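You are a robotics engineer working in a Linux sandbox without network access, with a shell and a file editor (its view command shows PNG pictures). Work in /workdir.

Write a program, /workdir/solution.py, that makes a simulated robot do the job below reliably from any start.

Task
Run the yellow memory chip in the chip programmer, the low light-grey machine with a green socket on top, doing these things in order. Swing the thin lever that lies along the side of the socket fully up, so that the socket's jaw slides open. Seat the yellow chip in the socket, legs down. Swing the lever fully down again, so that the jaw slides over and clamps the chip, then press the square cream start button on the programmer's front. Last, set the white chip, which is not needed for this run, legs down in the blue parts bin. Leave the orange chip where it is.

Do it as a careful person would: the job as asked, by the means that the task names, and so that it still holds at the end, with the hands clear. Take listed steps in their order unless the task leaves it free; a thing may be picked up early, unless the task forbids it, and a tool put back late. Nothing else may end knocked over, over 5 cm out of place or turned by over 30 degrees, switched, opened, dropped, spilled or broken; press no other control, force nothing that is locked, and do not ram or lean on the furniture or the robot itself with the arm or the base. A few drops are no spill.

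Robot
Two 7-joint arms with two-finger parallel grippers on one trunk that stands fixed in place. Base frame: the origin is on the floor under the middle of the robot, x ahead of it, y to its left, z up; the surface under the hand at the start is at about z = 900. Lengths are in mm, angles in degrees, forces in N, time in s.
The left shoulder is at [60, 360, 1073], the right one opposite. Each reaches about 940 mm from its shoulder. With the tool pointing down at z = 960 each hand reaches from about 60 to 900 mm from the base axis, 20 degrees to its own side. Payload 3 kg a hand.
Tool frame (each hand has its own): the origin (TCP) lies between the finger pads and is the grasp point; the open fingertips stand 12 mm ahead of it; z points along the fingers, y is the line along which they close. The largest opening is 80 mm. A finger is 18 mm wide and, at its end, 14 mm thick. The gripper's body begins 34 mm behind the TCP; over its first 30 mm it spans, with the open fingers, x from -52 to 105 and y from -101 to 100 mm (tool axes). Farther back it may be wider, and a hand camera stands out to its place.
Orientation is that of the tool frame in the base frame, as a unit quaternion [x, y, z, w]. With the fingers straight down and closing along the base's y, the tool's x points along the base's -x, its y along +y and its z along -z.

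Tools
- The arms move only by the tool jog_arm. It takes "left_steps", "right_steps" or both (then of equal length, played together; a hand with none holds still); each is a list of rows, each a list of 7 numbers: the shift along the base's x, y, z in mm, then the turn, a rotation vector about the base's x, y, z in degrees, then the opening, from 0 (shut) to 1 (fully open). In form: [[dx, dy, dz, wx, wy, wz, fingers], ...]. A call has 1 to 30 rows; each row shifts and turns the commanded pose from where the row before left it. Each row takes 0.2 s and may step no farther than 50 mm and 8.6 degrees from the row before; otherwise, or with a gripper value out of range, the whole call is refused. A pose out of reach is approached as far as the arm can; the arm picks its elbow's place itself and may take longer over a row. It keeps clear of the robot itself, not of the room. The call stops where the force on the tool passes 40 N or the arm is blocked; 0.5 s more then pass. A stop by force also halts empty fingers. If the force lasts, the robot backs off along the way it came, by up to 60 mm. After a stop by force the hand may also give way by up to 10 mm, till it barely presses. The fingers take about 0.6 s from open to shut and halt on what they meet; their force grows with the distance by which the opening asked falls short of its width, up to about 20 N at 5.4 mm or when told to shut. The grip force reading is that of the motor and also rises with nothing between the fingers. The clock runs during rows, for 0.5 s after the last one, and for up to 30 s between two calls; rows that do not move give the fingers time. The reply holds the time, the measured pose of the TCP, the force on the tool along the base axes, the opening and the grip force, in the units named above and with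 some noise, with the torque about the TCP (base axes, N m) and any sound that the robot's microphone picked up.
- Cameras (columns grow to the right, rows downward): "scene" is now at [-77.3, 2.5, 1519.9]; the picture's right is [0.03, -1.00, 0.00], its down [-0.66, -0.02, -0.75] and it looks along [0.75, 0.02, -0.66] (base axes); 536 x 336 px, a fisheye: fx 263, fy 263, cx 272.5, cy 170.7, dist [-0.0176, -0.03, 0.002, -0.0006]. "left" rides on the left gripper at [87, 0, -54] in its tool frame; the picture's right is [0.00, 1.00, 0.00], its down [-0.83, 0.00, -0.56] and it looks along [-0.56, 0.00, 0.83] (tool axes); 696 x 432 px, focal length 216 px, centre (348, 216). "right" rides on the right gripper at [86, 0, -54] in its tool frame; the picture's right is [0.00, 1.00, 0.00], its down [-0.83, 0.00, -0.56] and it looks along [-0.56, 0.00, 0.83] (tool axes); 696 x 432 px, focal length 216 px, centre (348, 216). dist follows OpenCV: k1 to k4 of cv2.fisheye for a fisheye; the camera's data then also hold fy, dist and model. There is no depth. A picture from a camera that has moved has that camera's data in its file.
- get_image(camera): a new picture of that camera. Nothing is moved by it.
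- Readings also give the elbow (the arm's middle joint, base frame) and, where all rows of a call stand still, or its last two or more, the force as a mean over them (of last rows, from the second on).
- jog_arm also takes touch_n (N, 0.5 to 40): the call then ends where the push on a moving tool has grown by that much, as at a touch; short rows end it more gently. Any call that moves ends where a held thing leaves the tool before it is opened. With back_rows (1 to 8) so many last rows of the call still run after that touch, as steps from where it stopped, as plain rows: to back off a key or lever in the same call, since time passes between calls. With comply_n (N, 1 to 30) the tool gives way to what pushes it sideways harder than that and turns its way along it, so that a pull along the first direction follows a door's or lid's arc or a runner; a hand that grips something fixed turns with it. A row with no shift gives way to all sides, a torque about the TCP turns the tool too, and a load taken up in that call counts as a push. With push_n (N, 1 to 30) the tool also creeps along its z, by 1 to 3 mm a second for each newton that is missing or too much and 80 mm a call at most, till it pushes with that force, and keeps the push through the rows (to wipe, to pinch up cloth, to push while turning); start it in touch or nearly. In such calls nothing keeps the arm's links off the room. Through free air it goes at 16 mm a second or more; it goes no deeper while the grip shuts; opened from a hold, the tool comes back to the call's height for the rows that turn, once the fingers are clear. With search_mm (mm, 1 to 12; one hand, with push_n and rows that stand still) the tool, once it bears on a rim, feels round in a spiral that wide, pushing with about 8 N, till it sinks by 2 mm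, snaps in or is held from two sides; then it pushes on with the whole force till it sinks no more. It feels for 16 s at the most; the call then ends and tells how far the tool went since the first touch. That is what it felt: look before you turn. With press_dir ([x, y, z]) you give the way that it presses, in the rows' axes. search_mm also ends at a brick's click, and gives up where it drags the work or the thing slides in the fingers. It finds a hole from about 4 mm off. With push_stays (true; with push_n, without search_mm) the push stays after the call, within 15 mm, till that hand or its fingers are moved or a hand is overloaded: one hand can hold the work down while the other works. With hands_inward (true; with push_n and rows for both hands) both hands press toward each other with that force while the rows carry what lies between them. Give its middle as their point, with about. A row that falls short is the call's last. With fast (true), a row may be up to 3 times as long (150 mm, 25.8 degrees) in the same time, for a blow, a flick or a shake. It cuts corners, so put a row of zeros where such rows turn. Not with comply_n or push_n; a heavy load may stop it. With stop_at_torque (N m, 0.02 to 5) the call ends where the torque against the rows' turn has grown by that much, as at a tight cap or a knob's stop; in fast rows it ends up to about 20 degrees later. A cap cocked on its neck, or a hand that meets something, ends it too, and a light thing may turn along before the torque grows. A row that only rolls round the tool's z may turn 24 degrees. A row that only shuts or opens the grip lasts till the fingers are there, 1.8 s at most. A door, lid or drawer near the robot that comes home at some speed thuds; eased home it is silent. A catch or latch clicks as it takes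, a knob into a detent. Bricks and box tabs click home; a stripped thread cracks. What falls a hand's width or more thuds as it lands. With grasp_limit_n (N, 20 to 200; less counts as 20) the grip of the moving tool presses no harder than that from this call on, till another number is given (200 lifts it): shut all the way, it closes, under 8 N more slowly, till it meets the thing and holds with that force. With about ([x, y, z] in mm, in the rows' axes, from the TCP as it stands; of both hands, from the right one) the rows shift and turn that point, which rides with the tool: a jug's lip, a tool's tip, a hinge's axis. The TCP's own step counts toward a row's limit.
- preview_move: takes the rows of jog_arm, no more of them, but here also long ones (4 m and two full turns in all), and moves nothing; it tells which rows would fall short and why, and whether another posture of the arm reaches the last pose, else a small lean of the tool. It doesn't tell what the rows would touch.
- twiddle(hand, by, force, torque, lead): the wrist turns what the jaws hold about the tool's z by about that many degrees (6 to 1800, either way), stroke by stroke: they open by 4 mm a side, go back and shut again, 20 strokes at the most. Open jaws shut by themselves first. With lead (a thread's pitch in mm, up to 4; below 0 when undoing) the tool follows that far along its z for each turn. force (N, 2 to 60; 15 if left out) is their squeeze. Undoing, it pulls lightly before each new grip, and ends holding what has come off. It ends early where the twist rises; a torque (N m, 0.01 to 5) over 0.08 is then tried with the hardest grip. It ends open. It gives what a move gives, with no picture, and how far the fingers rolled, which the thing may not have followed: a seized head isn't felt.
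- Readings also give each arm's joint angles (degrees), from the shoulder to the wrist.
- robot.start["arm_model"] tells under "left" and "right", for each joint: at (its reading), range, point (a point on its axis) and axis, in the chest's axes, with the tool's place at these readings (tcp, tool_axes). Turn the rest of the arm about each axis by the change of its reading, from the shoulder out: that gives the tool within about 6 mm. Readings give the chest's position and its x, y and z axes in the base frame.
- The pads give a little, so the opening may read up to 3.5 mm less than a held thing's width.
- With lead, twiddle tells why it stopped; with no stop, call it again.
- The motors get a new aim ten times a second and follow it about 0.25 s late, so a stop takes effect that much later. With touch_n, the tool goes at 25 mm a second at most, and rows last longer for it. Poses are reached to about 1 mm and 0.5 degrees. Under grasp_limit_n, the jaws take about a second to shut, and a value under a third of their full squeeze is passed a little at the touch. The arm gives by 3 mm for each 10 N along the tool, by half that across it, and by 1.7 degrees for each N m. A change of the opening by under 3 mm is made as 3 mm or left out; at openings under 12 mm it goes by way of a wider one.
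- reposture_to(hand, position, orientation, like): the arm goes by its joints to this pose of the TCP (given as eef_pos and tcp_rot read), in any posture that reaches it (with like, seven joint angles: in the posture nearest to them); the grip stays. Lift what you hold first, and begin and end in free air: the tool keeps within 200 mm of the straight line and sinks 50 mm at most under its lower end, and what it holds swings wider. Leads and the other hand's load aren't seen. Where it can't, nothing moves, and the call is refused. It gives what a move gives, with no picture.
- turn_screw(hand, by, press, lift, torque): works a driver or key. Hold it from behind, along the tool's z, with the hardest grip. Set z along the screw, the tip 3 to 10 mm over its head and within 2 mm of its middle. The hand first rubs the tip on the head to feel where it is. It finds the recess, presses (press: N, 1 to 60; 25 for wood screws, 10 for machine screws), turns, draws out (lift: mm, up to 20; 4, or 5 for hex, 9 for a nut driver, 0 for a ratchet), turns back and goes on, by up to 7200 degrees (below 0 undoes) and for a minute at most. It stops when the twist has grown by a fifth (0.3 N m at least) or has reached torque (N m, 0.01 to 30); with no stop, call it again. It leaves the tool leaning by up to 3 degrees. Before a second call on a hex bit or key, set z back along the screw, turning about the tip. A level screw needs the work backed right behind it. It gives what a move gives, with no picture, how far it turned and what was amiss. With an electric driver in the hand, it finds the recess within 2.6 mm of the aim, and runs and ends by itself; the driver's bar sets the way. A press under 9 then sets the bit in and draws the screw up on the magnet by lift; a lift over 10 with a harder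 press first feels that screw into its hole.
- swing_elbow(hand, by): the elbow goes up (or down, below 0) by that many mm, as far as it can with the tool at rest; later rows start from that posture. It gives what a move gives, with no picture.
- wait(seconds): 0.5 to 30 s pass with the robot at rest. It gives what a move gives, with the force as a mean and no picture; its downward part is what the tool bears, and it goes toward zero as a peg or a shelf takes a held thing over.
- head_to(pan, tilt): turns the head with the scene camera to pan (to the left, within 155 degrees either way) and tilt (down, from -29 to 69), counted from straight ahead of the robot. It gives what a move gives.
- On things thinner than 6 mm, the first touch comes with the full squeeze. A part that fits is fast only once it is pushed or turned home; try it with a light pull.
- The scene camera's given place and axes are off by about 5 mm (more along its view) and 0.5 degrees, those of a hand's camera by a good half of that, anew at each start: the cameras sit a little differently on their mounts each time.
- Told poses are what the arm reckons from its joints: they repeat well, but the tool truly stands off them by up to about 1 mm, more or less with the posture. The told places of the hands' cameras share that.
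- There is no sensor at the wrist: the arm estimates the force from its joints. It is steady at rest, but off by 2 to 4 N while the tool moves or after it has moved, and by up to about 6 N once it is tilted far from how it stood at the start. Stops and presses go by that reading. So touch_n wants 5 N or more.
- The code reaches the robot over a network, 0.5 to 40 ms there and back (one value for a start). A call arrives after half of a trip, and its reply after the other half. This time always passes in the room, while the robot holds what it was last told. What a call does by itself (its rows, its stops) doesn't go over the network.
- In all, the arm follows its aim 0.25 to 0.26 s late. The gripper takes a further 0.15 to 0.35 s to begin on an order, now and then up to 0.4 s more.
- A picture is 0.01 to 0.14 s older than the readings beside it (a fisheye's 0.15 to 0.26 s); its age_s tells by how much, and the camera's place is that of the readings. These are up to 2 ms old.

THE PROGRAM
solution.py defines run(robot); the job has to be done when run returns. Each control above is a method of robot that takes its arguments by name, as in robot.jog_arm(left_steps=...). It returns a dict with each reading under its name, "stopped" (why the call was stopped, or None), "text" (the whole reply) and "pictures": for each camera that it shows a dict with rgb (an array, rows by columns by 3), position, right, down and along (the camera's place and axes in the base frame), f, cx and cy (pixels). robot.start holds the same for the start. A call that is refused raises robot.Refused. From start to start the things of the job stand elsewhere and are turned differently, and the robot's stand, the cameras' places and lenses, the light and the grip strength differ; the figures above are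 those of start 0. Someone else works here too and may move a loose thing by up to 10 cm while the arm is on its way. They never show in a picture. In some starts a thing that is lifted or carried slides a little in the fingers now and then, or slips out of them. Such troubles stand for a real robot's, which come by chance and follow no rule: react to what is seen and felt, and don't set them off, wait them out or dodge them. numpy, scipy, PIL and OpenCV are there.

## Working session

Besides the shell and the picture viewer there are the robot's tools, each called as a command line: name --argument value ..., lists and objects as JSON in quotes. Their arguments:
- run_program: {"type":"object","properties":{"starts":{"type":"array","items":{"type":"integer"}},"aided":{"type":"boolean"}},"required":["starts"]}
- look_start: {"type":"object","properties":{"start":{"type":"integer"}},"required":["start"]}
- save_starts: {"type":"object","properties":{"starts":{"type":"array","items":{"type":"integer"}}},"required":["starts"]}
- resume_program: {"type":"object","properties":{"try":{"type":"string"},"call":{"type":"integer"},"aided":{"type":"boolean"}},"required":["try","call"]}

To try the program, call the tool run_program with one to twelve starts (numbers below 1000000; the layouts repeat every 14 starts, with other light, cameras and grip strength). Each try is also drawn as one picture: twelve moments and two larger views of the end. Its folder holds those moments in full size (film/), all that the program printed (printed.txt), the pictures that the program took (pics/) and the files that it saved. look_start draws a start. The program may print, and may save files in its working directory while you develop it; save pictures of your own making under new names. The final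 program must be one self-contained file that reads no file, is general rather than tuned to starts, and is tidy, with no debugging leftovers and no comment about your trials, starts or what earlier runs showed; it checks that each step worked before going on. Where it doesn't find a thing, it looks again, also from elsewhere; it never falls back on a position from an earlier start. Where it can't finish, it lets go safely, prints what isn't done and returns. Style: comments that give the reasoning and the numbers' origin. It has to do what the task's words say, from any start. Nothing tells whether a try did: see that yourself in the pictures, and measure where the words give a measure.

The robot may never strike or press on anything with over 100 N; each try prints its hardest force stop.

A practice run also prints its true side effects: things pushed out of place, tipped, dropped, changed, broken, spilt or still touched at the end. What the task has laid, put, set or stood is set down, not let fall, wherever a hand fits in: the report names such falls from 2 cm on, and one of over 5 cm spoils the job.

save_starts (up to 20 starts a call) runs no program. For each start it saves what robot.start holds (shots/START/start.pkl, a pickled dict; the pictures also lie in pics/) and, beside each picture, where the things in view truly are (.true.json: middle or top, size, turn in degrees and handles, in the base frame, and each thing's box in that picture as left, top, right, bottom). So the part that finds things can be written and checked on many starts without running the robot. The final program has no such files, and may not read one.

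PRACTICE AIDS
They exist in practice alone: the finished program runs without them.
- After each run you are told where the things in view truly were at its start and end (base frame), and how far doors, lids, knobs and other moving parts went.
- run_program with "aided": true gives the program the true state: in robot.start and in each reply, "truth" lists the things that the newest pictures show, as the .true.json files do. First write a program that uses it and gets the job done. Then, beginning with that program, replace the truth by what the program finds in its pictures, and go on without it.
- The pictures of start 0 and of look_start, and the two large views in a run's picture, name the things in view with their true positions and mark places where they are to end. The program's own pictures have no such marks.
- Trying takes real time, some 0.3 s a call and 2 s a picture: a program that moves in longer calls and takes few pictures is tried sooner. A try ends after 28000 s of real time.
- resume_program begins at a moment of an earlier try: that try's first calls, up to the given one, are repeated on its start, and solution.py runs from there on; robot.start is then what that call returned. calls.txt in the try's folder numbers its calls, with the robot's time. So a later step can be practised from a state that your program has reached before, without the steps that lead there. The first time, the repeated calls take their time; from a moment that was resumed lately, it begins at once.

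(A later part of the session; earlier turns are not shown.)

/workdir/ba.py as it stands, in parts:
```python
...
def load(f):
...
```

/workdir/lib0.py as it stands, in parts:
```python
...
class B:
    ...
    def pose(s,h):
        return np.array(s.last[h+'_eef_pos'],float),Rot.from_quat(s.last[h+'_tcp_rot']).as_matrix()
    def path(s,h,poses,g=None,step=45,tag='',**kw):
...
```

View /workdir/pics/v.png

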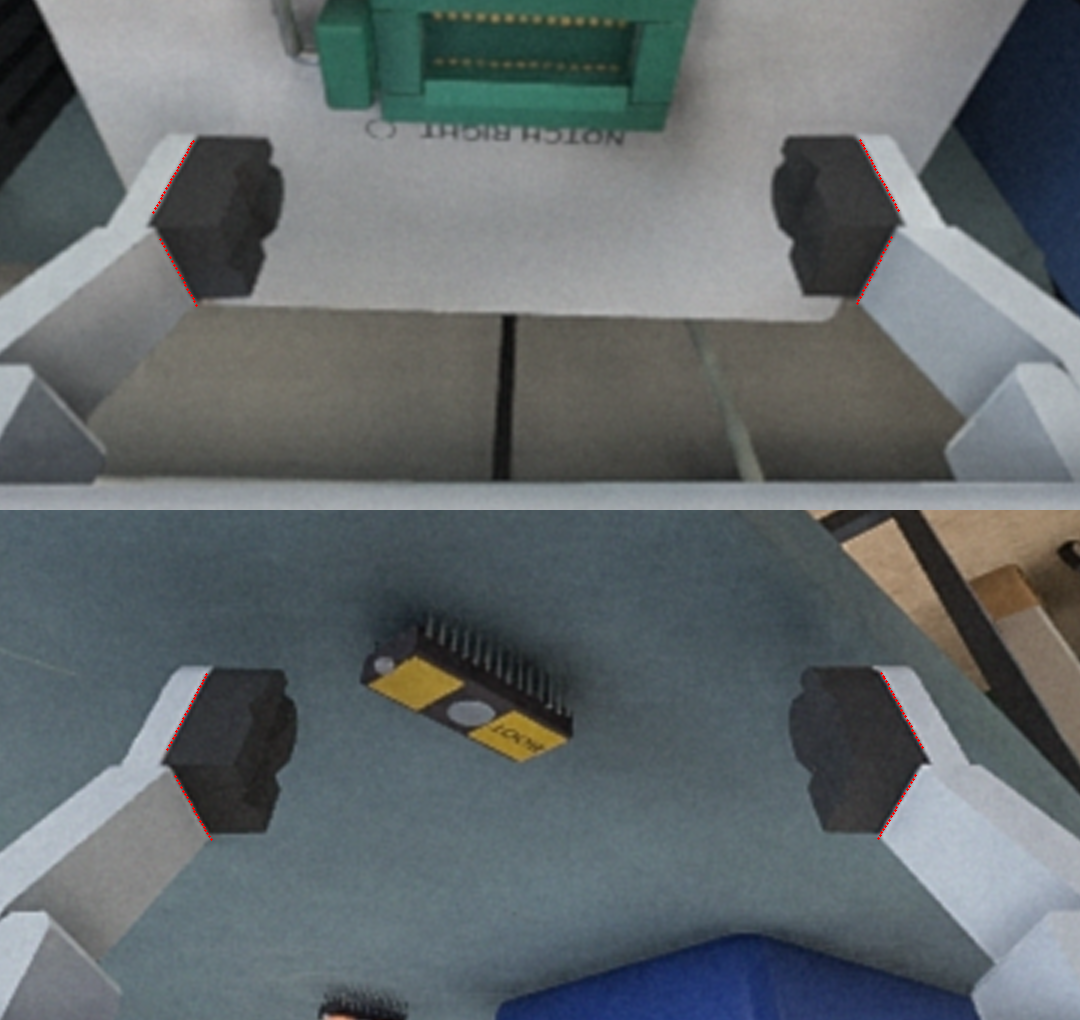

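```bash
mkdir -p /workdir/src; cd /workdir/src; cat > p1.py <<'E'
"""Runs the yellow memory chip in the chip programmer and puts the white one in the bin.

Every place comes from the hand camera: a template finds a thing roughly in a view
from above, and its edges are then fitted in a close picture. Units: mm, degrees, N.
"""
import cv2
import numpy as np
from scipy.ndimage import map_coordinates
from scipy.optimize import least_squares
from scipy.spatial import ConvexHull
from scipy.spatial.transform import Rotation

TABLE = 900.0                   # the bench top, as the task gives it
UP = np.array([0.0, 0.0, 1.0])

# The sizes below are those of the parts themselves, measured in pictures of them.
# Chip frame: origin in the middle of its top, x toward the notch.
CHIP = np.array([37.0, 15.0, 9.3])
LABELS = ((-18.1, -4.4), (6.9, 17.1))   # two coloured labels; the short one is at the notch
LABEL_HALF_WIDTH = 6.1
# Socket frame: origin in the middle of the pocket at the height of its rim, x to the
# back, y to the left. The pocket is 20 x 38.6, the chip lies along y.
RIM = TABLE + 69.0
SOCKET_HALF = (17.9, 27.3)
POCKET_HALF = (10.2, 19.3)
POCKET_DEPTH = 4.7
PIVOT = np.array([0.0, -41.3, 1.0])     # the lever's axis runs along y
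KNOB_ARM, KNOB_RADIUS = 33.0, 5.2
LEVER_DOWN = 85.0                       # from upright toward the front
BUTTON = np.array([-77.0, -64.2, -36.0])  # middle of its face; it travels 3 mm
# Bin frame: origin in the middle of the rim, x along its length.
BIN_HALF = np.array([98.8, 74.1])
BIN_RIM, BIN_FLOOR = TABLE + 60.0, TABLE + 4.0


# ---------------------------------------------------------------- geometry

def turn(vector):
    """The rotation matrix of a rotation vector in degrees."""
    return Rotation.from_rotvec(np.array(vector, float), degrees=True).as_matrix()


def turn_vector(matrix):
    return Rotation.from_matrix(matrix).as_rotvec(degrees=True)


def wrap(angle):
    return (angle + 180.0) % 360.0 - 180.0


def bearing(vector):
    return np.degrees(np.arctan2(vector[1], vector[0]))


def box(xs, ys, zs):
    return np.array([[x, y, z] for x in xs for y in ys for z in zs], float)


class Pose:
    """A place and three axes (the columns of R)."""

    def __init__(self, p, R=np.eye(3)):
        self.p, self.R = np.array(p, float), R

    def __matmul__(self, other):
        return Pose(self.at(other.p), self.R @ other.R)

    def at(self, points):
        return np.asarray(points, float) @ self.R.T + self.p

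    def local(self, points):
        return (np.asarray(points, float) - self.p) @ self.R

    def inverse(self):
        return Pose(self.local(np.zeros(3)), self.R.T)

    def shifted(self, shift):
        return Pose(self.p + shift, self.R)

    def lifted_to(self, z):
        return Pose([self.p[0], self.p[1], z], self.R)

    @property
    def yaw(self):
        return bearing(self.R[:, 0])

    @property
    def tilt(self):
        return np.degrees(np.arccos(min(1.0, abs(self.R[2, 2]))))


def level(p, yaw):
    return Pose(p, turn(yaw * UP))


def fingers_down(p, heading=0.0, pitch=0.0, roll=0.0):
    """A tool pose whose camera looks toward heading; pitch swings the fingers that way."""
    lean = turn([0, -pitch, 0]) @ turn([roll, 0, 0])
    return Pose(p, turn(heading * UP) @ lean @ np.diag([-1.0, 1.0, -1.0]))


# ---------------------------------------------------------------- pictures

# The camera's nominal mount in the tool frame: columns are right, down, along.
MOUNT = Pose([86.3, 0.0, -53.7], turn([0, -34.13, 0]) @ turn([0, 0, 90]))


class View:
    """A hand camera's picture with the camera's pose."""

    def __init__(self, picture, tool, opening, mount=MOUNT):
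        self.rgb = picture["rgb"].astype(np.float32)
        self.f = picture["f"]
        self.centre = np.array([picture["cx"], picture["cy"]]) - 0.5   # to pixel middles
        self.tool, self.opening, self.camera = tool, opening, tool @ mount
        # The hand hides part of the picture: its body the last tenth of the rows, and
        # each finger a pad with a slanted shank above it.
        self.clear = np.ones(self.rgb.shape[:2], np.uint8)
        self.clear[int(0.89 * len(self.clear)):] = 0
        for side in (-1, 1):
            for ys, zs in (((-1, 15), (-8, 13)), ((7, 28), (-34, -7))):
                corners = box((-12, 12), side * (opening / 2 + np.array(ys)), zs)
                outline = self.project(tool.at(corners)).astype(np.int32)
                cv2.fillConvexPoly(self.clear, cv2.convexHull(outline), 0)

    def project(self, points):
        seen = self.camera.local(points)
        return seen[..., :2] / np.maximum(seen[..., 2:], 1e-3) * self.f + self.centre

    def sample(self, image, points):
        """The image's values at a 2-D array of points; 0 outside the picture."""
        pixels = np.clip(self.project(points), -9, 9999).astype(np.float32)
        return cv2.remap(image, pixels[..., 0], pixels[..., 1], cv2.INTER_LINEAR)

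    def on_plane(self, pixels, z):
        rays = np.column_stack([(pixels - self.centre) / self.f, np.ones(len(pixels))])
        rays = rays @ self.camera.R.T
        return self.camera.p + rays * (z - self.camera.p[2]) / np.minimum(rays[:, 2:], -0.05)

    def plane(self, z, step):
        """A grid over the part of a level plane that the picture shows in some detail."""
        height = self.camera.p[2] - z
        middle = self.on_plane(self.centre[None], z)[0]
        half = min(1.6 * height + 40, 480)
        offsets = np.arange(-half, half, step)
        xs, ys = np.meshgrid(middle[0] + offsets, middle[1] + offsets)
        return np.stack([xs, ys, np.full_like(xs, z)], -1)

    def colour(self, pose, xs, ys):
        """The median colour over a grid of points in a pose's plane."""
        return np.median(self.sample(self.rgb, pose.at(box(xs, ys, [0]))[None])[0], axis=0)

    @property
    def brightness(self):
        return self.rgb.mean(2)


def match_shape(view, image, z, shape, window, step, least):
    """Level poses at height z where the image resembles shape(x, y), the best first."""
    grid = view.plane(z, step)
    flat, clear = view.sample(image, grid), view.sample(view.clear, grid)
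    half = int(np.hypot(*window) / step)
    xs, ys = np.meshgrid(*[np.arange(-half, half + 1) * step] * 2)
    # The shapes look alike when turned half round. A round window serves every yaw.
    yaws = np.arange(0, 180, 10)
    disc = (np.hypot(xs, ys) <= half * step).astype(np.float32)
    mean, square = (cv2.filter2D(a, -1, disc / disc.sum()) for a in (flat, flat * flat))
    spread = np.sqrt(np.maximum(square - mean ** 2, 0) + 9)   # 3 grey levels of grain
    scores = []
    for yaw in yaws:
        c, s = np.cos(np.radians(yaw)), np.sin(np.radians(yaw))
        template = shape(c * xs + s * ys, c * ys - s * xs).astype(np.float32)
        template = cv2.GaussianBlur(template, (0, 0), 0.8)
        template = (template - template[disc > 0].mean()) * disc
        template /= np.linalg.norm(template) * np.sqrt(disc.sum())
        scores.append(cv2.filter2D(flat, -1, template) / spread)
    best, which = np.max(scores, 0) * clear, np.argmax(scores, 0)
    peaks = (best > least) & (best == cv2.dilate(best, np.ones((half, half))))
    return [level(grid[i, j], yaws[which[i, j]])
            for i, j in sorted(zip(*np.nonzero(peaks)), key=lambda ij: -best[ij])]


def edge_points(lines):
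    """Points every 1.2 mm along lines (from, to, direction of the brighter side)."""
    rows = []
    for start, end, brighter in lines:
        length = np.linalg.norm(np.subtract(end, start))
        along = np.subtract(end, start) / length
        rows += [[p, along, brighter] for p in np.linspace(start, end, int(length / 1.2) + 2)]
    return np.array(rows, float).transpose(1, 0, 2)


def fit_edges(view, image, pose, lines, doubt, reach):
    """Moves a pose until its edge lines lie on the image's edges.

    doubt: how far each of its three shifts and three turns may be off; reach: how many
    pixels that may be. Returns the pose and the share of edge points that were found.
    """
    points, along, brighter = edge_points(lines)
    image = cv2.GaussianBlur(image, (0, 0), 0.5)

    def moved(x):
        return pose @ Pose(x[:3] * doubt[:3], turn(x[3:6] * doubt[3:]))

    def rise(pixels, normals):
        ahead, behind = (map_coordinates(image, (pixels + d * normals).T[::-1], order=3,
                                         mode="nearest").T for d in (0.5, -0.5))
        return ahead - behind

    # Splines are slow to set up, so only the part of the picture around the thing is kept.
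    pixels = view.project(pose.at(points))
    corner = np.clip(pixels.min(0) - reach - 12, 0, np.array(image.shape[::-1]) - 4).astype(int)
    far = np.maximum(pixels.max(0) + reach + 12, corner + 4).astype(int)
    image = image[corner[1]:far[1], corner[0]:far[0]]

    x = np.zeros(7)   # the last number is the blur's swelling of bright areas, in 0.15 px
    for count, width in enumerate((3.0, 2.0, 1.25, 1.25)):
        now = moved(x)
        pixels, ahead, aside = (view.project(now.at(points + 0.5 * d))
                                for d in (0, along, brighter))
        normals = (ahead - pixels)[:, ::-1] * [-1, 1]
        normals /= np.linalg.norm(normals, axis=1, keepdims=True) + 1e-9
        normals *= np.sign(((aside - pixels) * normals).sum(1, keepdims=True))
        shown = view.sample(np.ones_like(view.clear), now.at(points)[None])[0] > 0
        if count == 0:
            # One shift for all points first, so that none latches on to a neighbouring edge.
            shifts = box(*[np.arange(-reach, reach + 1)] * 2, [0])[:, None, :2]
            gain = np.clip(rise(pixels + shifts - corner, normals), -25, 25).sum(1)
            pixels = pixels + shifts[gain.argmax()]
        offsets = np.arange(-width - 0.25, width + 0.3, 0.25)
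        profile = rise(pixels + offsets[:, None, None] * normals - corner, normals)
        top = profile[1:-1].argmax(0) + 1
        low, peak, high = (profile[top + k, np.arange(len(top))] for k in (-1, 0, 1))
        found = shown & (peak >= np.maximum(low, high)) & (peak > 5)
        offset = offsets[top] + 0.125 * (low - high) / np.minimum(low - 2 * peak + high, -1e-6)
        targets = pixels + offset[:, None] * normals

        def misses(x):
            gap = ((view.project(moved(x).at(points)) - targets) * normals).sum(1)
            return gap[found] - 0.15 * x[6]

        # Neighbouring points err alike, so each counts as good to 0.5 px only. The log
        # lets stray points go.
        def cost(x):
            miss, scale = misses(x), 0.35 * width
            return np.r_[np.sign(miss) * scale * np.sqrt(np.log1p((miss / scale) ** 2)) / 0.5, x]

        x = least_squares(cost, x).x
    return moved(x), np.sum(np.abs(misses(x)) < 0.6) / len(points)


def true_mount(view):
    """The camera's real place on the hand, from where it sees the open fingers; or None."""
    lines = []
    for side in (-1, 1):
        # Where the dark pad meets the bright shank, on the pad's front and on its top.
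        y, out = side * view.opening / 2, [0, side, 0]
        lines += [([10.5, y + side * 8.08, -4.5], [10.5, y + side * 7.91, 7], out),
                  ([8, y + side * 6.95, -6.7], [-8, y + side * 6.95, -6.7], out)]
    lines = [(MOUNT.local(a), MOUNT.local(b), np.dot(out, MOUNT.R)) for a, b, out in lines]
    seen, share = fit_edges(view, view.brightness, view.tool @ MOUNT, lines,
                            [2.5, 2.5, 2.5, 0.25, 0.25, 0.25], reach=14)
    return MOUNT @ seen.inverse() @ view.camera if share > 0.6 else None


# ---------------------------------------------------------------- finding things

def label_image(view, colour):
    """An image in which labels of this colour are bright."""
    if colour == "yellow":
        return view.rgb[..., :2].mean(2) - view.rgb[..., 2]
    return view.rgb.min(2)


def has_colour(view, chip, colour):
    """Whether both labels have the colour. Yellow's hue is near 48 degrees, orange's near 20."""
    for x in (-11.5, 11.5):
        rgb = view.colour(chip, x + np.arange(-3, 4), np.arange(-4, 5))
        hue, saturation, _ = cv2.cvtColor(rgb[None, None], cv2.COLOR_RGB2HSV)[0, 0]
        if not (34 < hue < 70 and saturation > 0.4 if colour == "yellow" else saturation < 0.25):
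            return False
    return True


def spot_chips(view, colour, floor=TABLE):
    """Rough poses of whatever looks like an upright chip of this colour."""
    image = label_image(view, colour)
    # Only what stands out from its surroundings counts; 41 px is wider than a label.
    around = cv2.medianBlur(np.clip(image, 0, 255).astype(np.uint8), 41)
    image = np.maximum(image - around, 0)

    def labels(x, y):
        return (abs(abs(x) - 11.6) < 6) & (abs(y) < LABEL_HALF_WIDTH)

    chips = match_shape(view, image, floor + CHIP[2], labels, (21, 10), 1.25, 0.62)
    return [chip for chip in chips if has_colour(view, chip, colour)]


def fit_chip(view, colour, chip, doubt, reach):
    h, lines = LABEL_HALF_WIDTH, []
    for a, b in LABELS:
        lines += [([a, -5, 0], [a, 5, 0], [1, 0, 0]), ([b, -5, 0], [b, 5, 0], [-1, 0, 0]),
                  ([a + 1.5, h, 0], [b - 1.5, h, 0], [0, -1, 0]),
                  ([a + 1.5, -h, 0], [b - 1.5, -h, 0], [0, 1, 0])]
    return fit_edges(view, label_image(view, colour), chip, lines, doubt, reach)


def measure_chip(view, colour, floor=TABLE):
    """The exact pose of the upright chip in a close view, or None."""
    for rough in spot_chips(view, colour, floor)[:3]:
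        # The labels' unequal lengths fit only with the notch at the right end.
        chip, share = max((fit_chip(view, colour, rough @ level(np.zeros(3), half_turn),
                                    [5, 5, 0.3, 0, 0, 10], 3) for half_turn in (0, 180)),
                          key=lambda fit: fit[1])
        if share > 0.7:
            return chip
    return None


def spot_sockets(view):
    """Rough poses of green blocks on a bright lid, with their front toward the robot."""
    def block(x, y):
        return (abs(x) > SOCKET_HALF[0]) | (abs(y) > SOCKET_HALF[1] + 3)

    sockets = []
    for socket in match_shape(view, view.rgb[..., 0], RIM - 1, block, (30, 38), 2.0, 0.6):
        r, g, b = view.colour(socket, np.arange(-14, 15, 2), np.arange(-22, 23, 2))
        lid = view.colour(socket, (-36, -30, 30, 36), np.arange(-30, 31, 5))
        if r < 0.75 * g and b < 1.05 * g and lid.min() > max(1.15 * g, 0.72 * lid.max()):
            away = socket.R[:2, 0] @ socket.p[:2] > 0
            sockets.append(socket @ level([0, 0, 1], 0 if away else 180))
    return sockets


def measure_socket(view):
    """The exact pose of the socket in a close view, or None."""
    (a, b), foot = SOCKET_HALF, -4.25
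    for socket in spot_sockets(view)[:2]:
        for reach in (6, 1):
            eye, lines = socket.local(view.camera.p), []
            for side in (-1, 1):
                # A far wall ends against the lid at its top, a near wall at its foot.
                for z, seen in ((0, side * eye[0] < a - 4), (foot, side * eye[0] > a + 25)):
                    if seen:
                        lines.append(([side * a, 2 - b, z], [side * a, b - 2, z], [side, 0, 0]))
                # On the right the lever's bearing leaves only the corners free.
                spans = [(2 - a, a - 2)] if side > 0 else [(1.5 - a, 4 - a), (a - 4, a - 1.5)]
                for z, seen in ((0, side * eye[1] < b - 4), (foot, side * eye[1] > b + 25)):
                    if seen:
                        lines += [([x0, side * b, z], [x1, side * b, z], [0, side, 0])
                                  for x0, x1 in spans]
            socket, share = fit_edges(view, view.brightness, socket, lines,
                                      [5, 5, 0.4, 0, 0, 8], reach)
        if share > 0.6:
            return socket
    return None


def knob_place(angle, arm=KNOB_ARM):
    """The lever's knob in the socket frame, angle degrees from upright."""
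    return PIVOT + turn([0, -angle, 0]) @ (arm * UP)


def lever_angle(view, socket):
    """Where on its arc the black knob is, seen from the front; None if it is not seen."""
    lid = view.colour(socket.shifted(-5 * UP), (-40, -30), np.arange(-20, 21, 5)).max()
    # The knob has a sixth of the lid's brightness; the socket's shaded walls have more
    # than twice that, and are green.
    shade = view.rgb.max(2) + 2 * np.abs(view.rgb[..., 1] - view.rgb[..., 0])
    dark = np.clip((0.55 - shade / lid) / 0.2, 0, 1).astype(np.float32) * view.clear
    around = np.radians(np.arange(0, 360, 15))
    angles, scores = np.arange(-10, 96, 0.5), []
    for angle in angles:
        knob = socket.at(knob_place(angle))
        across = np.linalg.svd((knob - view.camera.p)[None])[2][1:]
        ring = np.column_stack([np.cos(around), np.sin(around)]) @ across
        values = view.sample(dark, knob + np.arange(1, 8.1, 0.5)[:, None, None] * ring).mean(1)
        scores.append(values[:9].mean() - values[9:].mean())   # inside and outside 5.2 mm
    return angles[np.argmax(scores)] if max(scores) > 0.45 else None


def find_bin(view):
    """The bin's pose, from the outline of a deep blue patch; None if none has its shape."""
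    r, g, b = np.moveaxis(cv2.GaussianBlur(view.rgb, (0, 0), 0.8), 2, 0)
    # The bin is a purer blue than the bench or the machine beside the programmer.
    blue = ((b > 1.5 * g) & (b > 1.6 * r) & (b > g + 10)).astype(np.uint8)
    blue = cv2.morphologyEx(blue, cv2.MORPH_OPEN, np.ones((3, 3)))
    inner = cv2.erode(view.clear, np.ones((7, 7)), borderValue=0)
    corners = box(*np.outer(BIN_HALF, (-1, 1)), (0, TABLE - BIN_RIM))
    best, best_share = None, 0.0
    for outline in cv2.findContours(blue, cv2.RETR_EXTERNAL, cv2.CHAIN_APPROX_NONE)[0]:
        hull = cv2.convexHull(outline)
        # The bin's outline is convex: dents, and the picture's own borders, are not its edges.
        pixels = np.array([(x, y) for x, y in outline[::2, 0].tolist() if inner[y, x]
                           and cv2.pointPolygonTest(hull, (x, y), True) < 2.5], float)
        if len(pixels) < 40:
            continue
        middle = view.on_plane(hull[:, 0].astype(float), BIN_RIM)
        middle = (middle.min(0) + middle.max(0)) / 2

        def drawn(x):
            return ConvexHull(view.project(level([x[0], x[1], BIN_RIM], x[2]).at(corners)))

        def misses(x):
            sides = drawn(x).equations
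            return (pixels @ sides[:, :2].T + sides[:, 2]).max(1) + 0.5

        if np.linalg.norm(middle - view.camera.p) > 800:
            continue
        for yaw in (0, 45, 90, 135):
            x = least_squares(misses, [*middle[:2], yaw], loss="soft_l1", max_nfev=40).x
            # The share of the drawn outline (its "area" in 2-D) that the patch's edge follows.
            close = np.abs(misses(x)) < 2
            share = 2.2 * close.sum() / drawn(x).area
            if close.mean() > 0.7 and share > max(best_share, 0.5):
                best, best_share = level([x[0], x[1], BIN_RIM], x[2]), share
    return best
E
cd ..; cat > tv.py <<'E'
import sys,json,glob,pickle,time
sys.path.insert(0,'src')
from p1 import *
np.set_printoptions(precision=1,suppress=True,linewidth=200)
def tool(rd,h): return Pose(rd[h+'_eef_pos'],Rotation.from_quat(rd[h+'_tcp_rot']).as_matrix())
def truth(st):
    T={}
    for f in glob.glob(f'shots/{st}/pics/*.true.json'):
        J=json.load(open(f)); J=J if isinstance(J,list) else J.get('things',J)
        for t in J: T[t['name']]=t
    return T
def rel(L,t,per=180):
    if t is None: return [(l.p[:2].round().tolist()) for l in L]
    c=np.array(t.get('centre') or t['top'])
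    return [((l.p-c)[:2].round(1).tolist(),round(float((l.yaw-t['yaw']+per/2)%per-per/2),1)) for l in L]
if __name__=='__main__':
  for st in map(int,sys.argv[1:]):
    s=pickle.load(open(f'shots/{st}/start.pkl','rb')); T=truth(st)
    for h in('left','right'):
        t0=time.time()
        v=View(s['pictures'][h],tool(s,h),s[h+'_grip_width']); m=true_mount(v)
        v=View(s['pictures'][h],tool(s,h),s[h+'_grip_width'],m or MOUNT); b=find_bin(v)
        S=dict(T['chip socket']); S['yaw']+=90
        print(st,h[0],(MOUNT.inverse()@m).p if m else None,'Y',rel(spot_chips(v,'yellow'),T.get('boot memory chip')),'W',rel(spot_chips(v,'white'),T.get('blank memory chip')),'S',rel(spot_sockets(v),S,360),'B',rel([b] if b else [],T['parts bin']),'%.1f'%(time.time()-t0))
E
python tv.py 0 1 2 3 4 5 6 7 8 9 10 11 12 13
```

```text
0 l None Y [([418.5, 46.4], -40.0)] W [([-1.5, 0.2], 5.0), ([393.5, -92.3], 45.0), ([72.2, 256.4], 85.0), ([13.5, -17.3], -5.0), ([411.0, -241.1], 25.0)] S [] B [([-3.7, -2.9], -0.2)] 1.5
0 r [ 0.9  2.3 -0.5] Y [([0.5, -0.5], 0.0), ([259.2, -508.0], -40.0), ([236.7, -530.5], -40.0)] W [([-367.0, -736.8], 85.0), ([28.0, -866.8], 85.0), ([-229.5, -871.8], -35.0), ([361.7, -233.0], 85.0), ([299.2, -295.5], -85.0)] S [] B [([3.9, -0.5], -0.1)] 1.4
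1 l [ 1.2  0.2 -0.5] Y [([-3.8, -1.1], -5.0), ([422.5, 51.4], -5.0)] W [([-1.5, -2.9], -5.0), ([-146.5, -490.4], -75.0), ([-216.5, -560.4], -85.0), ([-161.5, -506.6], -75.0), ([-162.8, 367.1], -35.0), ([-184.0, -529.1], -85.0), ([-201.5, -546.6], -75.0), ([402.2, -230.4], 55.0), ([243.5, -531.6], -75.0), ([428.5, -27.9], -75.0), ([-2.8, 83.4], -85.0), ([208.5, -484.1], -75.0), ([-165.3, 335.9], -35.0)] S [] B [([-2.0, -2.1], -0.2)] 1.4
1 r None Y [([-2.4, 0.1], -5.0), ([265.1, -513.6], -5.0), ([248.8, -529.9], 5.0), ([427.6, 52.6], -5.0)] W [([1.1, 0.9], -5.0), ([-350.2, -736.6], -85.0), ([328.6, -284.2], -75.0), ([344.8, -266.6], -85.0), ([182.3, -430.4], -75.0), ([198.6, -414.2], -85.0), ([143.6, -846.6], 15.0), ([262.3, -436.6], -75.0), ([14.8, -17.9], 5.0), ([-147.7, -497.9], -75.0)] S [] B [([0.9, 0.2], 0.3)] 1.5
2 l None Y [([3.2, 0.5], -2.0)] W [([-3.1, -0.8], 4.0), ([-173.1, -497.0], -6.0), ([-186.8, -510.8], -6.0), ([259.4, -198.3], -56.0), ([-210.6, -537.0], -6.0)] S [] B [([3.6, 0.4], 0.0)] 1.2
2 r [0.3 2.6 1.2] Y [([-1.8, -2.7], 18.0)] W [([-373.1, -746.4], -16.0), ([-281.8, -1182.7], 64.0), ([-294.3, -1162.7], 64.0), ([-268.1, -1203.9], 64.0), ([19.4, -688.9], -46.0), ([-54.3, -932.7], 74.0), ([-211.8, -960.2], -16.0), ([-338.1, -1060.2], 34.0), ([-63.1, -971.4], -56.0), ([-270.6, -1221.4], -26.0), ([-73.1, -913.9], 84.0)] S [([-14.2, -5.7], -15.0)] B [([0.0, -3.0], -3.1)] 1.4
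3 l [-5.6 -2.6 -0.8] Y [([-11.5, -5.0], -5.0), ([417.2, 47.5], 5.0)] W [([-8.0, -2.7], -5.0), ([-114.3, -167.7], -85.0), ([-84.3, -126.5], -85.0), ([208.2, -526.5], -85.0), ([352.0, -89.0], 45.0), ([-171.8, -495.2], 85.0), ([420.7, -12.7], -85.0), ([-188.0, 366.0], -45.0), ([373.2, -232.7], 45.0), ([402.0, -32.7], 85.0), ([-95.5, -141.5], -85.0), ([374.5, -89.0], 45.0), ([224.5, -509.0], 85.0), ([372.0, 169.8], 55.0), ([10.7, -16.5], 15.0), ([-256.8, -592.7], -45.0), ([-215.5, -537.7], -85.0), ([-245.5, -569.0], -85.0), ([-99.3, -7.7], -85.0)] S [] B [([-8.7, -5.3], -0.1)] 1.3
3 r [-1.3 -0.5  0.6] Y [([303.8, -467.0], 5.0), ([285.1, -487.0], 5.0)] W [([-286.4, -1151.0], -15.0), ([-273.9, -1172.2], -15.0), ([-366.4, -733.5], -85.0), ([-256.4, -1014.7], 85.0), ([-381.4, -748.5], -85.0), ([-257.7, -1216.0], -85.0), ([-275.2, -1191.0], 85.0), ([-257.7, -1194.7], -5.0), ([-386.4, -1087.2], 15.0)] S [] B [([-4.2, -4.0], -0.2)] 1.3
4 l None Y [([2.4, 5.0], -5.0), ([429.9, 17.5], -85.0)] W [([2.9, 2.5], 2.0), ([-119.6, -155.0], 82.0), ([-118.4, -202.5], 82.0), ([-119.6, -180.0], 82.0), ([366.6, -100.0], -8.0), ([239.1, -515.0], 32.0), ([216.6, -540.0], 52.0), ([25.4, 6.2], 2.0)] S [] B [([3.0, 3.8], 0.1)] 1.4
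4 r None Y [([-4.4, -6.6], 5.0), ([276.8, -489.2], -5.0)] W [([-281.4, -1162.9], -68.0), ([-270.2, -1184.2], -58.0), ([-361.4, -750.4], 32.0), ([-255.2, -1205.4], -68.0), ([-256.4, -1224.2], 32.0), ([-376.4, -765.4], 32.0), ([-325.2, -1057.9], -88.0), ([-158.9, -927.9], 32.0), ([-396.4, -1037.9], 42.0), ([-36.4, -936.6], -58.0)] S [([-29.9, -13.1], -45.0)] B [] 1.3
5 l [ 1.6 -0.6  0.5] Y [([-0.2, -0.4], 5.0), ([424.8, 49.6], 5.0), ([444.8, 53.3], -75.0)] W [([0.8, -0.2], 1.0), ([-30.5, 48.6], 31.0), ([393.3, -238.9], 1.0), ([420.8, -37.7], 51.0), ([242.0, -518.9], 51.0), ([24.5, -2.7], -9.0), ([394.5, -96.4], 1.0), ([228.3, -533.9], 51.0)] S [] B [([1.8, -1.3], -0.1)] 1.4
5 r None Y [([290.9, -490.5], -5.0), ([308.4, -473.0], 5.0)] W [([-259.3, -1182.8], -59.0), ([-244.3, -1204.0], -59.0), ([-270.6, -1162.8], -59.0), ([-349.3, -739.0], 51.0), ([-248.1, -1016.5], 41.0), ([-229.3, -1227.8], -59.0), ([51.9, -681.5], 11.0), ([-31.8, -966.5], 1.0), ([-245.6, -1222.8], 41.0), ([-238.1, -596.5], 51.0), ([-184.3, -951.5], 41.0), ([-383.1, -1029.0], 41.0), ([-315.6, -1059.0], -89.0), ([31.9, -986.5], -39.0), ([-178.1, -537.8], 41.0), ([-33.1, -922.8], -49.0), ([-230.6, -1250.2], 51.0)] S [([10.9, 0.5], -5.0)] B [] 1.3
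6 l [ 1.8  2.  -0.4] Y [([-2.8, -0.9], 4.0), ([427.2, 59.1], -56.0)] W [([-1.0, -1.1], 3.0), ([-98.5, -102.4], 63.0), ([-177.3, -501.1], 73.0), ([194.0, -537.4], 83.0), ([-62.3, -81.1], 63.0), ([-44.8, 55.1], 73.0), ([-192.3, -516.1], 83.0), ([-74.8, -88.6], 63.0), ([427.7, -8.6], 73.0), ([367.7, -241.1], 23.0), ([187.7, 336.4], 73.0), ([209.0, -521.1], 83.0), ([409.0, -27.4], 83.0), ([376.5, -61.1], 83.0), ([166.5, -431.1], 73.0), ([-21.0, 11.4], 3.0), ([392.7, -43.6], 83.0)] S [] B [([-1.0, -1.5], -0.6)] 1.4
6 r [-2.2  0.8  1.9] Y [([0.4, 0.5], 4.0)] W [([-379.1, -746.0], 83.0), ([23.4, -878.5], 83.0), ([117.2, -502.2], 33.0), ([144.7, -446.0], 83.0), ([-137.8, -69.7], 83.0), ([325.9, -262.2], 83.0), ([250.9, -349.7], 43.0), ([272.2, -344.7], 43.0)] S [] B [([3.3, 2.9], 0.2)] 1.5
7 l None Y [([-4.0, -1.9], -5.0), ([429.8, 51.8], -5.0)] W [([0.5, -1.0], -1.0), ([235.5, -519.7], 49.0), ([248.0, -503.4], 29.0), ([-158.2, -479.7], 39.0), ([-202.0, -523.4], 39.0), ([23.0, 5.3], 9.0), ([-90.7, 5.3], 49.0), ([394.3, -217.2], -11.0), ([424.3, -9.7], 39.0), ([-174.5, 386.6], 79.0)] S [] B [([-1.0, -3.0], 0.5)] 1.4
7 r None Y [] W [([-365.4, -719.6], 39.0), ([-266.6, -1172.1], -71.0), ([-254.1, -1193.4], -71.0), ([-5.4, -964.6], -61.0), ([-279.1, -1153.4], -71.0), ([-332.9, -1034.6], 79.0), ([-169.1, -494.6], 29.0), ([-380.4, -734.6], 39.0)] S [([-9.9, -2.5], -5.0)] B [([-1.0, 0.3], 0.0)] 1.4
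8 l None Y [] W [([-5.0, -0.5], -2.0), ([392.5, -239.2], -2.0), ([392.5, -95.5], -2.0), ([18.7, -1.8], -12.0), ([363.7, -309.2], 38.0)] S [] B [([-4.6, -4.0], -0.3)] 1.2
8 r [1.5 0.3 0.8] Y [([0.5, -0.7], -5.0), ([271.8, -499.4], -5.0), ([249.3, -521.9], 5.0)] W [([-392.5, -737.2], 38.0), ([263.8, -372.2], -2.0), ([233.8, -343.4], 18.0), ([142.5, -428.4], 48.0), ([-248.7, -968.4], 48.0), ([-266.2, -985.9], 38.0), ([217.5, -655.9], -52.0)] S [([-5.2, -4.6], 5.0)] B [([2.4, -2.6], -0.2)] 1.5
9 l None Y [([9.3, 6.8], 5.0), ([409.3, 43.1], -25.0)] W [([0.3, 2.8], -4.0), ([171.5, -184.7], -24.0)] S [] B [([6.9, 6.6], 0.3)] 1.2
9 r None Y [([268.7, -508.3], -35.0)] W [([-300.3, -1182.3], 56.0), ([-391.5, -733.6], -24.0), ([-286.5, -1203.6], 56.0), ([-2.8, -997.3], 66.0), ([-312.8, -1162.3], 56.0), ([-417.8, -1021.0], -34.0), ([-234.0, -952.3], -24.0), ([-16.5, -984.8], 76.0), ([-357.8, -1049.8], 36.0), ([9.7, -676.0], -54.0), ([-199.0, -917.3], -24.0), ([-250.3, -968.6], -14.0)] S [([2.9, -5.3], -5.0)] B [([5.8, 13.4], -0.3)] 1.5
10 l None Y [([437.9, 32.3], -29.0)] W [([4.4, 0.8], -5.0), ([440.7, -5.5], -85.0), ([234.4, -524.2], -85.0), ([454.4, 9.5], 85.0), ([470.7, 24.5], 85.0), ([425.7, -20.5], 85.0), ([388.2, -230.4], 45.0), ([-138.1, 375.8], -55.0), ([21.9, -14.2], 5.0), ([401.9, -45.4], -85.0), ([-156.8, -488.0], 85.0), ([408.2, -233.0], 35.0)] S [] B [([4.6, -0.4], -0.3)] 1.5
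10 r None Y [([-1.5, -2.1], 1.0), ([244.7, -533.3], -29.0)] W [([-52.5, -774.8], -85.0), ([-365.0, -731.1], -85.0), ([20.0, -854.8], -55.0), ([261.2, -374.8], 45.0), ([237.5, -386.1], -85.0), ([-83.8, -806.1], 85.0), ([166.2, -457.3], 85.0), ([182.5, -442.3], -85.0), ([15.0, -834.8], -5.0), ([241.2, -673.6], -5.0)] S [] B [([-1.7, -1.0], 0.2)] 1.5
11 l None Y [([433.6, -14.0], -90.0), ([421.1, 18.5], 10.0)] W [([-4.1, -3.5], 5.0), ([313.4, 201.5], -25.0), ([438.4, 0.2], 85.0), ([403.4, -34.8], 85.0), ([419.6, -18.5], -85.0), ([13.4, -18.5], 5.0), ([454.6, 16.5], -85.0)] S [] B [] 1.5
11 r None Y [([-1.6, 3.6], 0.0), ([265.9, -538.9], 10.0), ([247.1, -557.7], 0.0), ([435.9, 36.1], 0.0)] W [([3.1, 9.1], -5.0), ([28.1, -883.4], -45.0), ([-369.4, -734.7], -85.0), ([-164.4, -494.7], -85.0), ([363.1, -229.7], 85.0), ([245.6, -430.9], 85.0), ([261.9, -344.7], 45.0), ([164.4, -427.2], -85.0), ([343.1, -248.4], 85.0), ([321.9, -269.7], -85.0), ([294.4, -298.4], -85.0), ([284.4, -342.2], 45.0), ([306.9, -284.7], -85.0), ([-180.6, -510.9], -85.0), ([193.1, -400.9], -85.0), ([181.9, -410.9], 85.0), ([33.1, -762.2], -5.0)] S [([-20.2, -6.5], -15.0)] B [([-1.3, 3.3], -0.4)] 1.5
12 l None Y [([486.3, 44.8], 2.0), ([457.5, 17.3], 12.0), ([453.8, 54.8], -88.0)] W [([1.0, 0.1], -3.0), ([457.3, 2.6], 77.0), ([444.8, -10.0], 87.0), ([531.0, -315.0], -3.0), ([478.5, 25.0], 87.0), ([508.5, 53.8], 77.0), ([-17.7, 15.0], -3.0), ([496.0, 41.3], 77.0)] S [([173.5, 980.8], -5.0)] B [([5.1, 2.3], 0.5)] 1.4
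12 r None Y [([-0.9, -6.3], 2.0)] W [([-253.7, -1169.8], -13.0), ([-347.4, -736.0], 87.0), ([-264.9, -1151.0], -23.0), ([-238.7, -1189.8], -23.0), ([-241.2, -1208.6], 77.0), ([48.8, -674.8], 47.0), ([55.1, -1003.6], -13.0), ([-309.9, -1049.8], -53.0), ([-171.2, -526.0], 77.0), ([-38.7, -954.8], 37.0), ([-169.9, -928.6], 77.0), ([-186.2, -943.6], 87.0), ([-53.7, -956.0], 47.0), ([-156.2, -914.8], 87.0)] S [([-5.7, 0.7], -5.0)] B [([2.1, -2.0], 2.1)] 1.6
13 l [-1.8 -1.1  0.6] Y [([0.3, 0.1], 5.0), ([416.5, 46.4], 5.0)] W [([-1.5, 0.9], -3.0), ([-159.0, -141.6], 27.0), ([-117.7, -114.1], 27.0), ([-165.2, -475.4], 47.0), ([-180.2, -491.6], 47.0), ([423.5, 2.1], 37.0), ([-145.2, -131.6], 27.0), ([406.0, -15.4], 47.0), ([383.5, -217.9], -13.0), ([-24.0, -1.6], 7.0), ([178.5, -406.6], 37.0)] S [] B [([-0.4, -0.6], -0.5)] 1.5
13 r None Y [([301.7, -468.7], 5.0), ([284.2, -486.2], 5.0)] W [([-371.3, -722.9], 47.0), ([-278.8, -1161.7], -53.0), ([31.2, -661.7], 7.0), ([-290.0, -1140.4], -63.0), ([-265.0, -1000.4], 47.0), ([-203.8, -937.9], 37.0), ([-185.0, -919.2], 37.0)] S [([-17.8, -9.6], -25.0)] B [([1.0, 4.6], 1.6)] 1.5
```

```bash
cd /workdir; cat > t4.py <<'E'
from tv import *
import p1
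orig=p1.fit_edges
def spy(view,image,pose,lines,doubt,reach):
    r=orig(view,image,pose,lines,doubt,reach); spy.last=(r,lines); return r
p1.fit_edges=spy
ims=[]
for st in range(14):
    s=pickle.load(open(f'shots/{st}/start.pkl','rb'))
    for h in('left','right'):
        v=View(s['pictures'][h],tool(s,h),s[h+'_grip_width']); m=p1.true_mount(v); (P,sh),lines=spy.last
        d=v.camera.inverse()@P
        print(st,h[0],'%.2f'%sh,d.p,turn_vector(d.R),s[h+'_grip_width'],round(v.f,1),v.centre,end=' | ' if h=='left' else '\n')
        q=v.project(P.at(edge_points(lines)[0])); S=3; im=cv2.resize(s['pictures'][h]['rgb'],None,fx=S,fy=S,interpolation=cv2.INTER_CUBIC)
        for a in q: cv2.circle(im,tuple(((a+.5)*S).astype(int).tolist()),1,(255,0,0),-1)
        ims.append(np.hstack([im[265*S:345*S,205*S:250*S],im[265*S:345*S,445*S:490*S]]))
cv2.imwrite('pics/v.png',np.vstack([np.hstack(ims[i:i+7]) for i in range(0,14,7)])[:,:,::-1])
E
python t4.py
```

```text
0 l 0.52 [ 2.  -1.7  0. ] [ 0.  0. -0.] 80.0 216.0 [347.5 215.5] | 0 r 0.94 [-0.9 -2.3  0.5] [ 0.  -0.1 -0. ] 80.0 216.0 [347.5 215.5]
1 l 0.94 [-1.2 -0.2  0.5] [0.1 0.1 0.2] 79.9 216.0 [347.5 215.5] | 1 r 0.52 [-1.3  0.4 -0.4] [ 0.  -0.   0.1] 79.9 216.0 [347.5 215.5]
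2 l 0.60 [-1.5 -3.5  0.7] [0.1 0.1 0.2] 80.1 216.0 [347.5 215.5] | 2 r 0.98 [-0.3 -2.6 -1.2] [0. 0. 0.] 80.1 216.0 [347.5 215.5]
3 l 0.63 [5.6 2.6 0.8] [ 0.   0.  -0.1] 80.0 216.0 [347.5 215.5] | 3 r 0.98 [ 1.3  0.5 -0.6] [-0.   0.  -0.1] 80.0 216.0 [347.5 215.5]
4 l 0.58 [-0.7  0.3  0.4] [ 0.  -0.1 -0.2] 80.1 216.0 [347.5 215.5] | 4 r 0.52 [-0.6 -3.4  1.4] [ 0.1 -0.  -0. ] 80.1 216.0 [347.5 215.5]
5 l 0.96 [-1.6  0.6 -0.5] [ 0.  -0.1 -0.1] 80.0 216.0 [347.5 215.5] | 5 r 0.52 [ 2.3  4.9 -0.7] [-0.   0.1  0.1] 80.0 216.0 [347.5 215.5]
6 l 0.94 [-1.8 -2.   0.4] [0.1 0.1 0.2] 80.0 216.0 [347.5 215.5] | 6 r 0.98 [ 2.2 -0.8 -1.9] [-0.1 -0.   0. ] 80.0 216.0 [347.5 215.5]
7 l 0.52 [ 1.2  1.  -1. ] [0.  0.1 0. ] 79.9 216.0 [347.5 215.5] | 7 r 0.52 [ 2.3 -2.5 -0.7] [ 0.   0.1 -0. ] 79.9 216.0 [347.5 215.5]
8 l 0.52 [-4.1 -1.5  0.4] [ 0.1 -0.1 -0. ] 80.0 216.0 [347.5 215.5] | 8 r 0.96 [-1.5 -0.3 -0.8] [ 0.  -0.   0.1] 80.0 216.0 [347.5 215.5]
9 l 0.54 [-0.  -0.9  0.7] [0. 0. 0.] 80.0 216.0 [347.5 215.5] | 9 r 0.48 [ 4.9  1.3 -2.3] [-0.1  0.2  0.1] 80.0 216.0 [347.5 215.5]
10 l 0.54 [ 0.7  0.3 -0.5] [0. 0. 0.] 80.1 216.0 [347.5 215.5] | 10 r 0.50 [-1.6 -4.7 -0. ] [ 0.1 -0.1 -0. ] 80.1 216.0 [347.5 215.5]
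11 l 0.50 [-0.1 -0.7  0.3] [ 0.  0. -0.] 80.1 216.0 [347.5 215.5] | 11 r 0.52 [2.8 0.7 0.2] [0.  0.1 0. ] 80.1 216.0 [347.5 215.5]
12 l 0.56 [-0.8 -2.1  0.6] [ 0.  -0.1 -0.1] 80.0 216.0 [347.5 215.5] | 12 r 0.50 [ 0.6 -3.4 -0.5] [ 0.1  0.1 -0. ] 80.0 216.0 [347.5 215.5]
13 l 0.96 [ 1.8  1.1 -0.6] [-0.1  0.1 -0.1] 80.0 216.0 [347.5 215.5] | 13 r 0.50 [-2.   1.2 -0.1] [-0. -0.  0.] 80.0 216.0 [347.5 215.5]
```

View /workdir/pics/v.png

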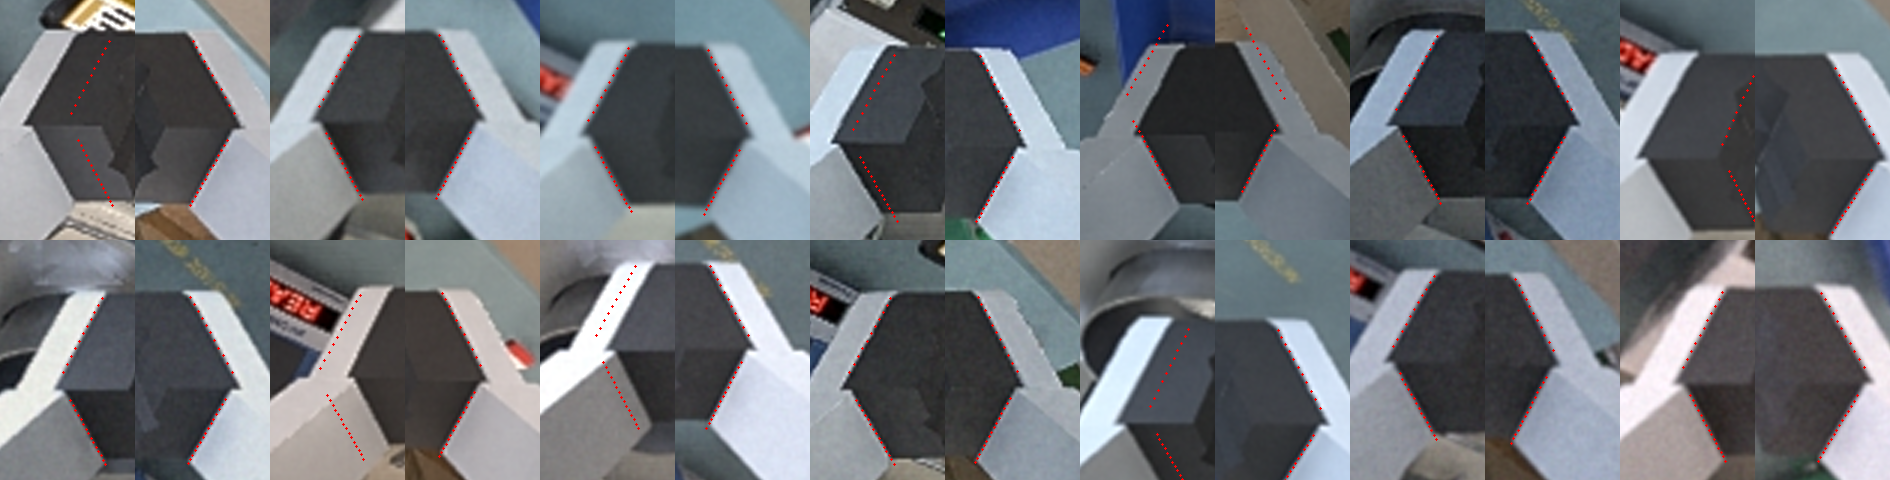

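```bash
cd /workdir; python - <<'E'
s=open('src/p1.py').read()
s=s.replace('''    seen, share = fit_edges(view, view.brightness, view.tool @ MOUNT, lines,
                            [2.5, 2.5, 2.5, 0.25, 0.25, 0.25], reach=14)
    return MOUNT @ seen.inverse() @ view.camera if share > 0.6 else None''','''    # The mount is off by about 3 mm and 0.3 degrees. An error along the view changes the
    # fingers' spacing in the picture, so the fit begins at several depths.
    fits = [fit_edges(view, view.brightness, view.tool @ MOUNT @ Pose([0, 0, depth]), lines,
                      [2.5, 2.5, 4.0, 0.25, 0.25, 0.25], reach=20) for depth in range(-12, 13, 2)]
    seen, share = max(fits, key=lambda fit: fit[1])
    return MOUNT @ seen.inverse() @ view.tool @ MOUNT if share > 0.75 else None''')
open('src/p1.py','w').write(s)
E
cat > t4.py <<'E'
from tv import *
M={}
for st in range(14):
    s=pickle.load(open(f'shots/{st}/start.pkl','rb'))
    for h in('left','right'):
        t0=time.time(); v=View(s['pictures'][h],tool(s,h),s[h+'_grip_width']); m=true_mount(v); M[st,h]=m
        d=MOUNT.inverse()@m if m else None
        print(st,h[0],*((d.p,turn_vector(d.R),tool(s,h).local(s['pictures'][h]['position'])) if m else [None]),end=' | ' if h=='left' else ' %.1fs\n'%(time.time()-t0))
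pickle.dump(M,open('mounts.pkl','wb'))
E
python t4.py
```

```text
0 l [0.4 3.5 4.2] [-0.  -0.  -0.2] [ 86.4   0.1 -53.3] | 0 r [ 0.9  2.3 -0.5] [-0.   0.1  0. ] [ 84.9  -0.2 -53.7] 0.6s
1 l [ 1.2  0.2 -0.5] [-0.1 -0.1 -0.2] [ 86.7   0.4 -53.6] | 1 r [2.3 0.4 2. ] [-0.1 -0.1 -0.2] [ 87.    0.9 -53.8] 0.6s
2 l [ 1.2 -0.5 -3.5] [-0.   0.1  0.2] [ 86.6  -0.1 -53.5] | 2 r [0.3 2.6 1.2] [-0. -0. -0.] [ 86.9   1.1 -53.8] 0.7s
3 l [-0.4  1.1  7. ] [-0.1 -0.1 -0.1] [ 86.1   0.2 -53.5] | 3 r [-1.3 -0.5  0.6] [ 0.  -0.   0.1] [ 85.6   0.5 -53.8] 0.6s
4 l [-1.2 -1.6 -4.2] [-0.  -0.2 -0.2] [ 86.3  -0.5 -53.8] | 4 r [-0.6  2.7 -3.5] [ 0. -0.  0.] [ 86.8  -1.  -53.8] 0.6s
5 l [ 1.6 -0.6  0.5] [-0.   0.1  0.1] [ 86.4  -0.2 -53.9] | 5 r [-0.8 -3.4  3.4] [ 0.1 -0.  -0.1] [ 87.3   0.1 -53.9] 0.6s
6 l [ 1.8  2.  -0.4] [-0.1 -0.1 -0.2] [ 86.4   0.2 -54. ] | 6 r [-2.2  0.8  1.9] [ 0.1  0.  -0. ] [ 85.4   0.6 -53.7] 0.6s
7 l [-0.5 -0.6  2.4] [-0.1 -0.   0.1] [ 85.8   0.1 -53.4] | 7 r [0.1 4.2 4.6] [-0.  -0.1 -0.1] [ 85.6  -1.2 -53.6] 0.6s
8 l [1.2 3.3 4.4] [-0.1 -0.  -0.1] [ 86.1  -0.5 -54. ] | 8 r [1.5 0.3 0.8] [-0.   0.  -0.1] [ 87.2  -0.7 -53.8] 0.6s
9 l [-3.3 -1.7 -6.8] [-0.  -0.1  0.1] [ 86.   -0.4 -53.7] | 9 r [ 3.6  0.1 12.7] [-0.   0.  -0.1] [ 86.9  -0.9 -53.8] 0.7s
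10 l [-0.8 -3.1 -1.4] [0. 0. 0.] [ 85.5   0.1 -53.9] | 10 r [-0.3  3.5 -3.7] [-0.1 -0.1 -0.2] [ 85.4  -0.  -53.9] 0.6s
11 l [2.5 2.2 4. ] [-0.1  0.   0.1] [ 86.5  -0.5 -53.6] | 11 r [-1.4  0.4  2.1] [-0.  -0.1 -0.1] [ 87.5  -0.6 -53.8] 0.6s
12 l [-1.8  0.2 -5.5] [-0.  -0.   0.1] [ 86.3  -0.3 -53.8] | 12 r [-0.8 -1.4 -3. ] [0.  0.  0.2] [ 87.1  -0.2 -54.1] 0.6s
13 l [-1.8 -1.1  0.6] [ 0.1 -0.1  0.1] [ 86.6   0.6 -53.8] | 13 r [ 0.9 -0.6  2. ] [-0.  -0.1 -0.1] [ 86.2   1.3 -53.6] 0.6s
```

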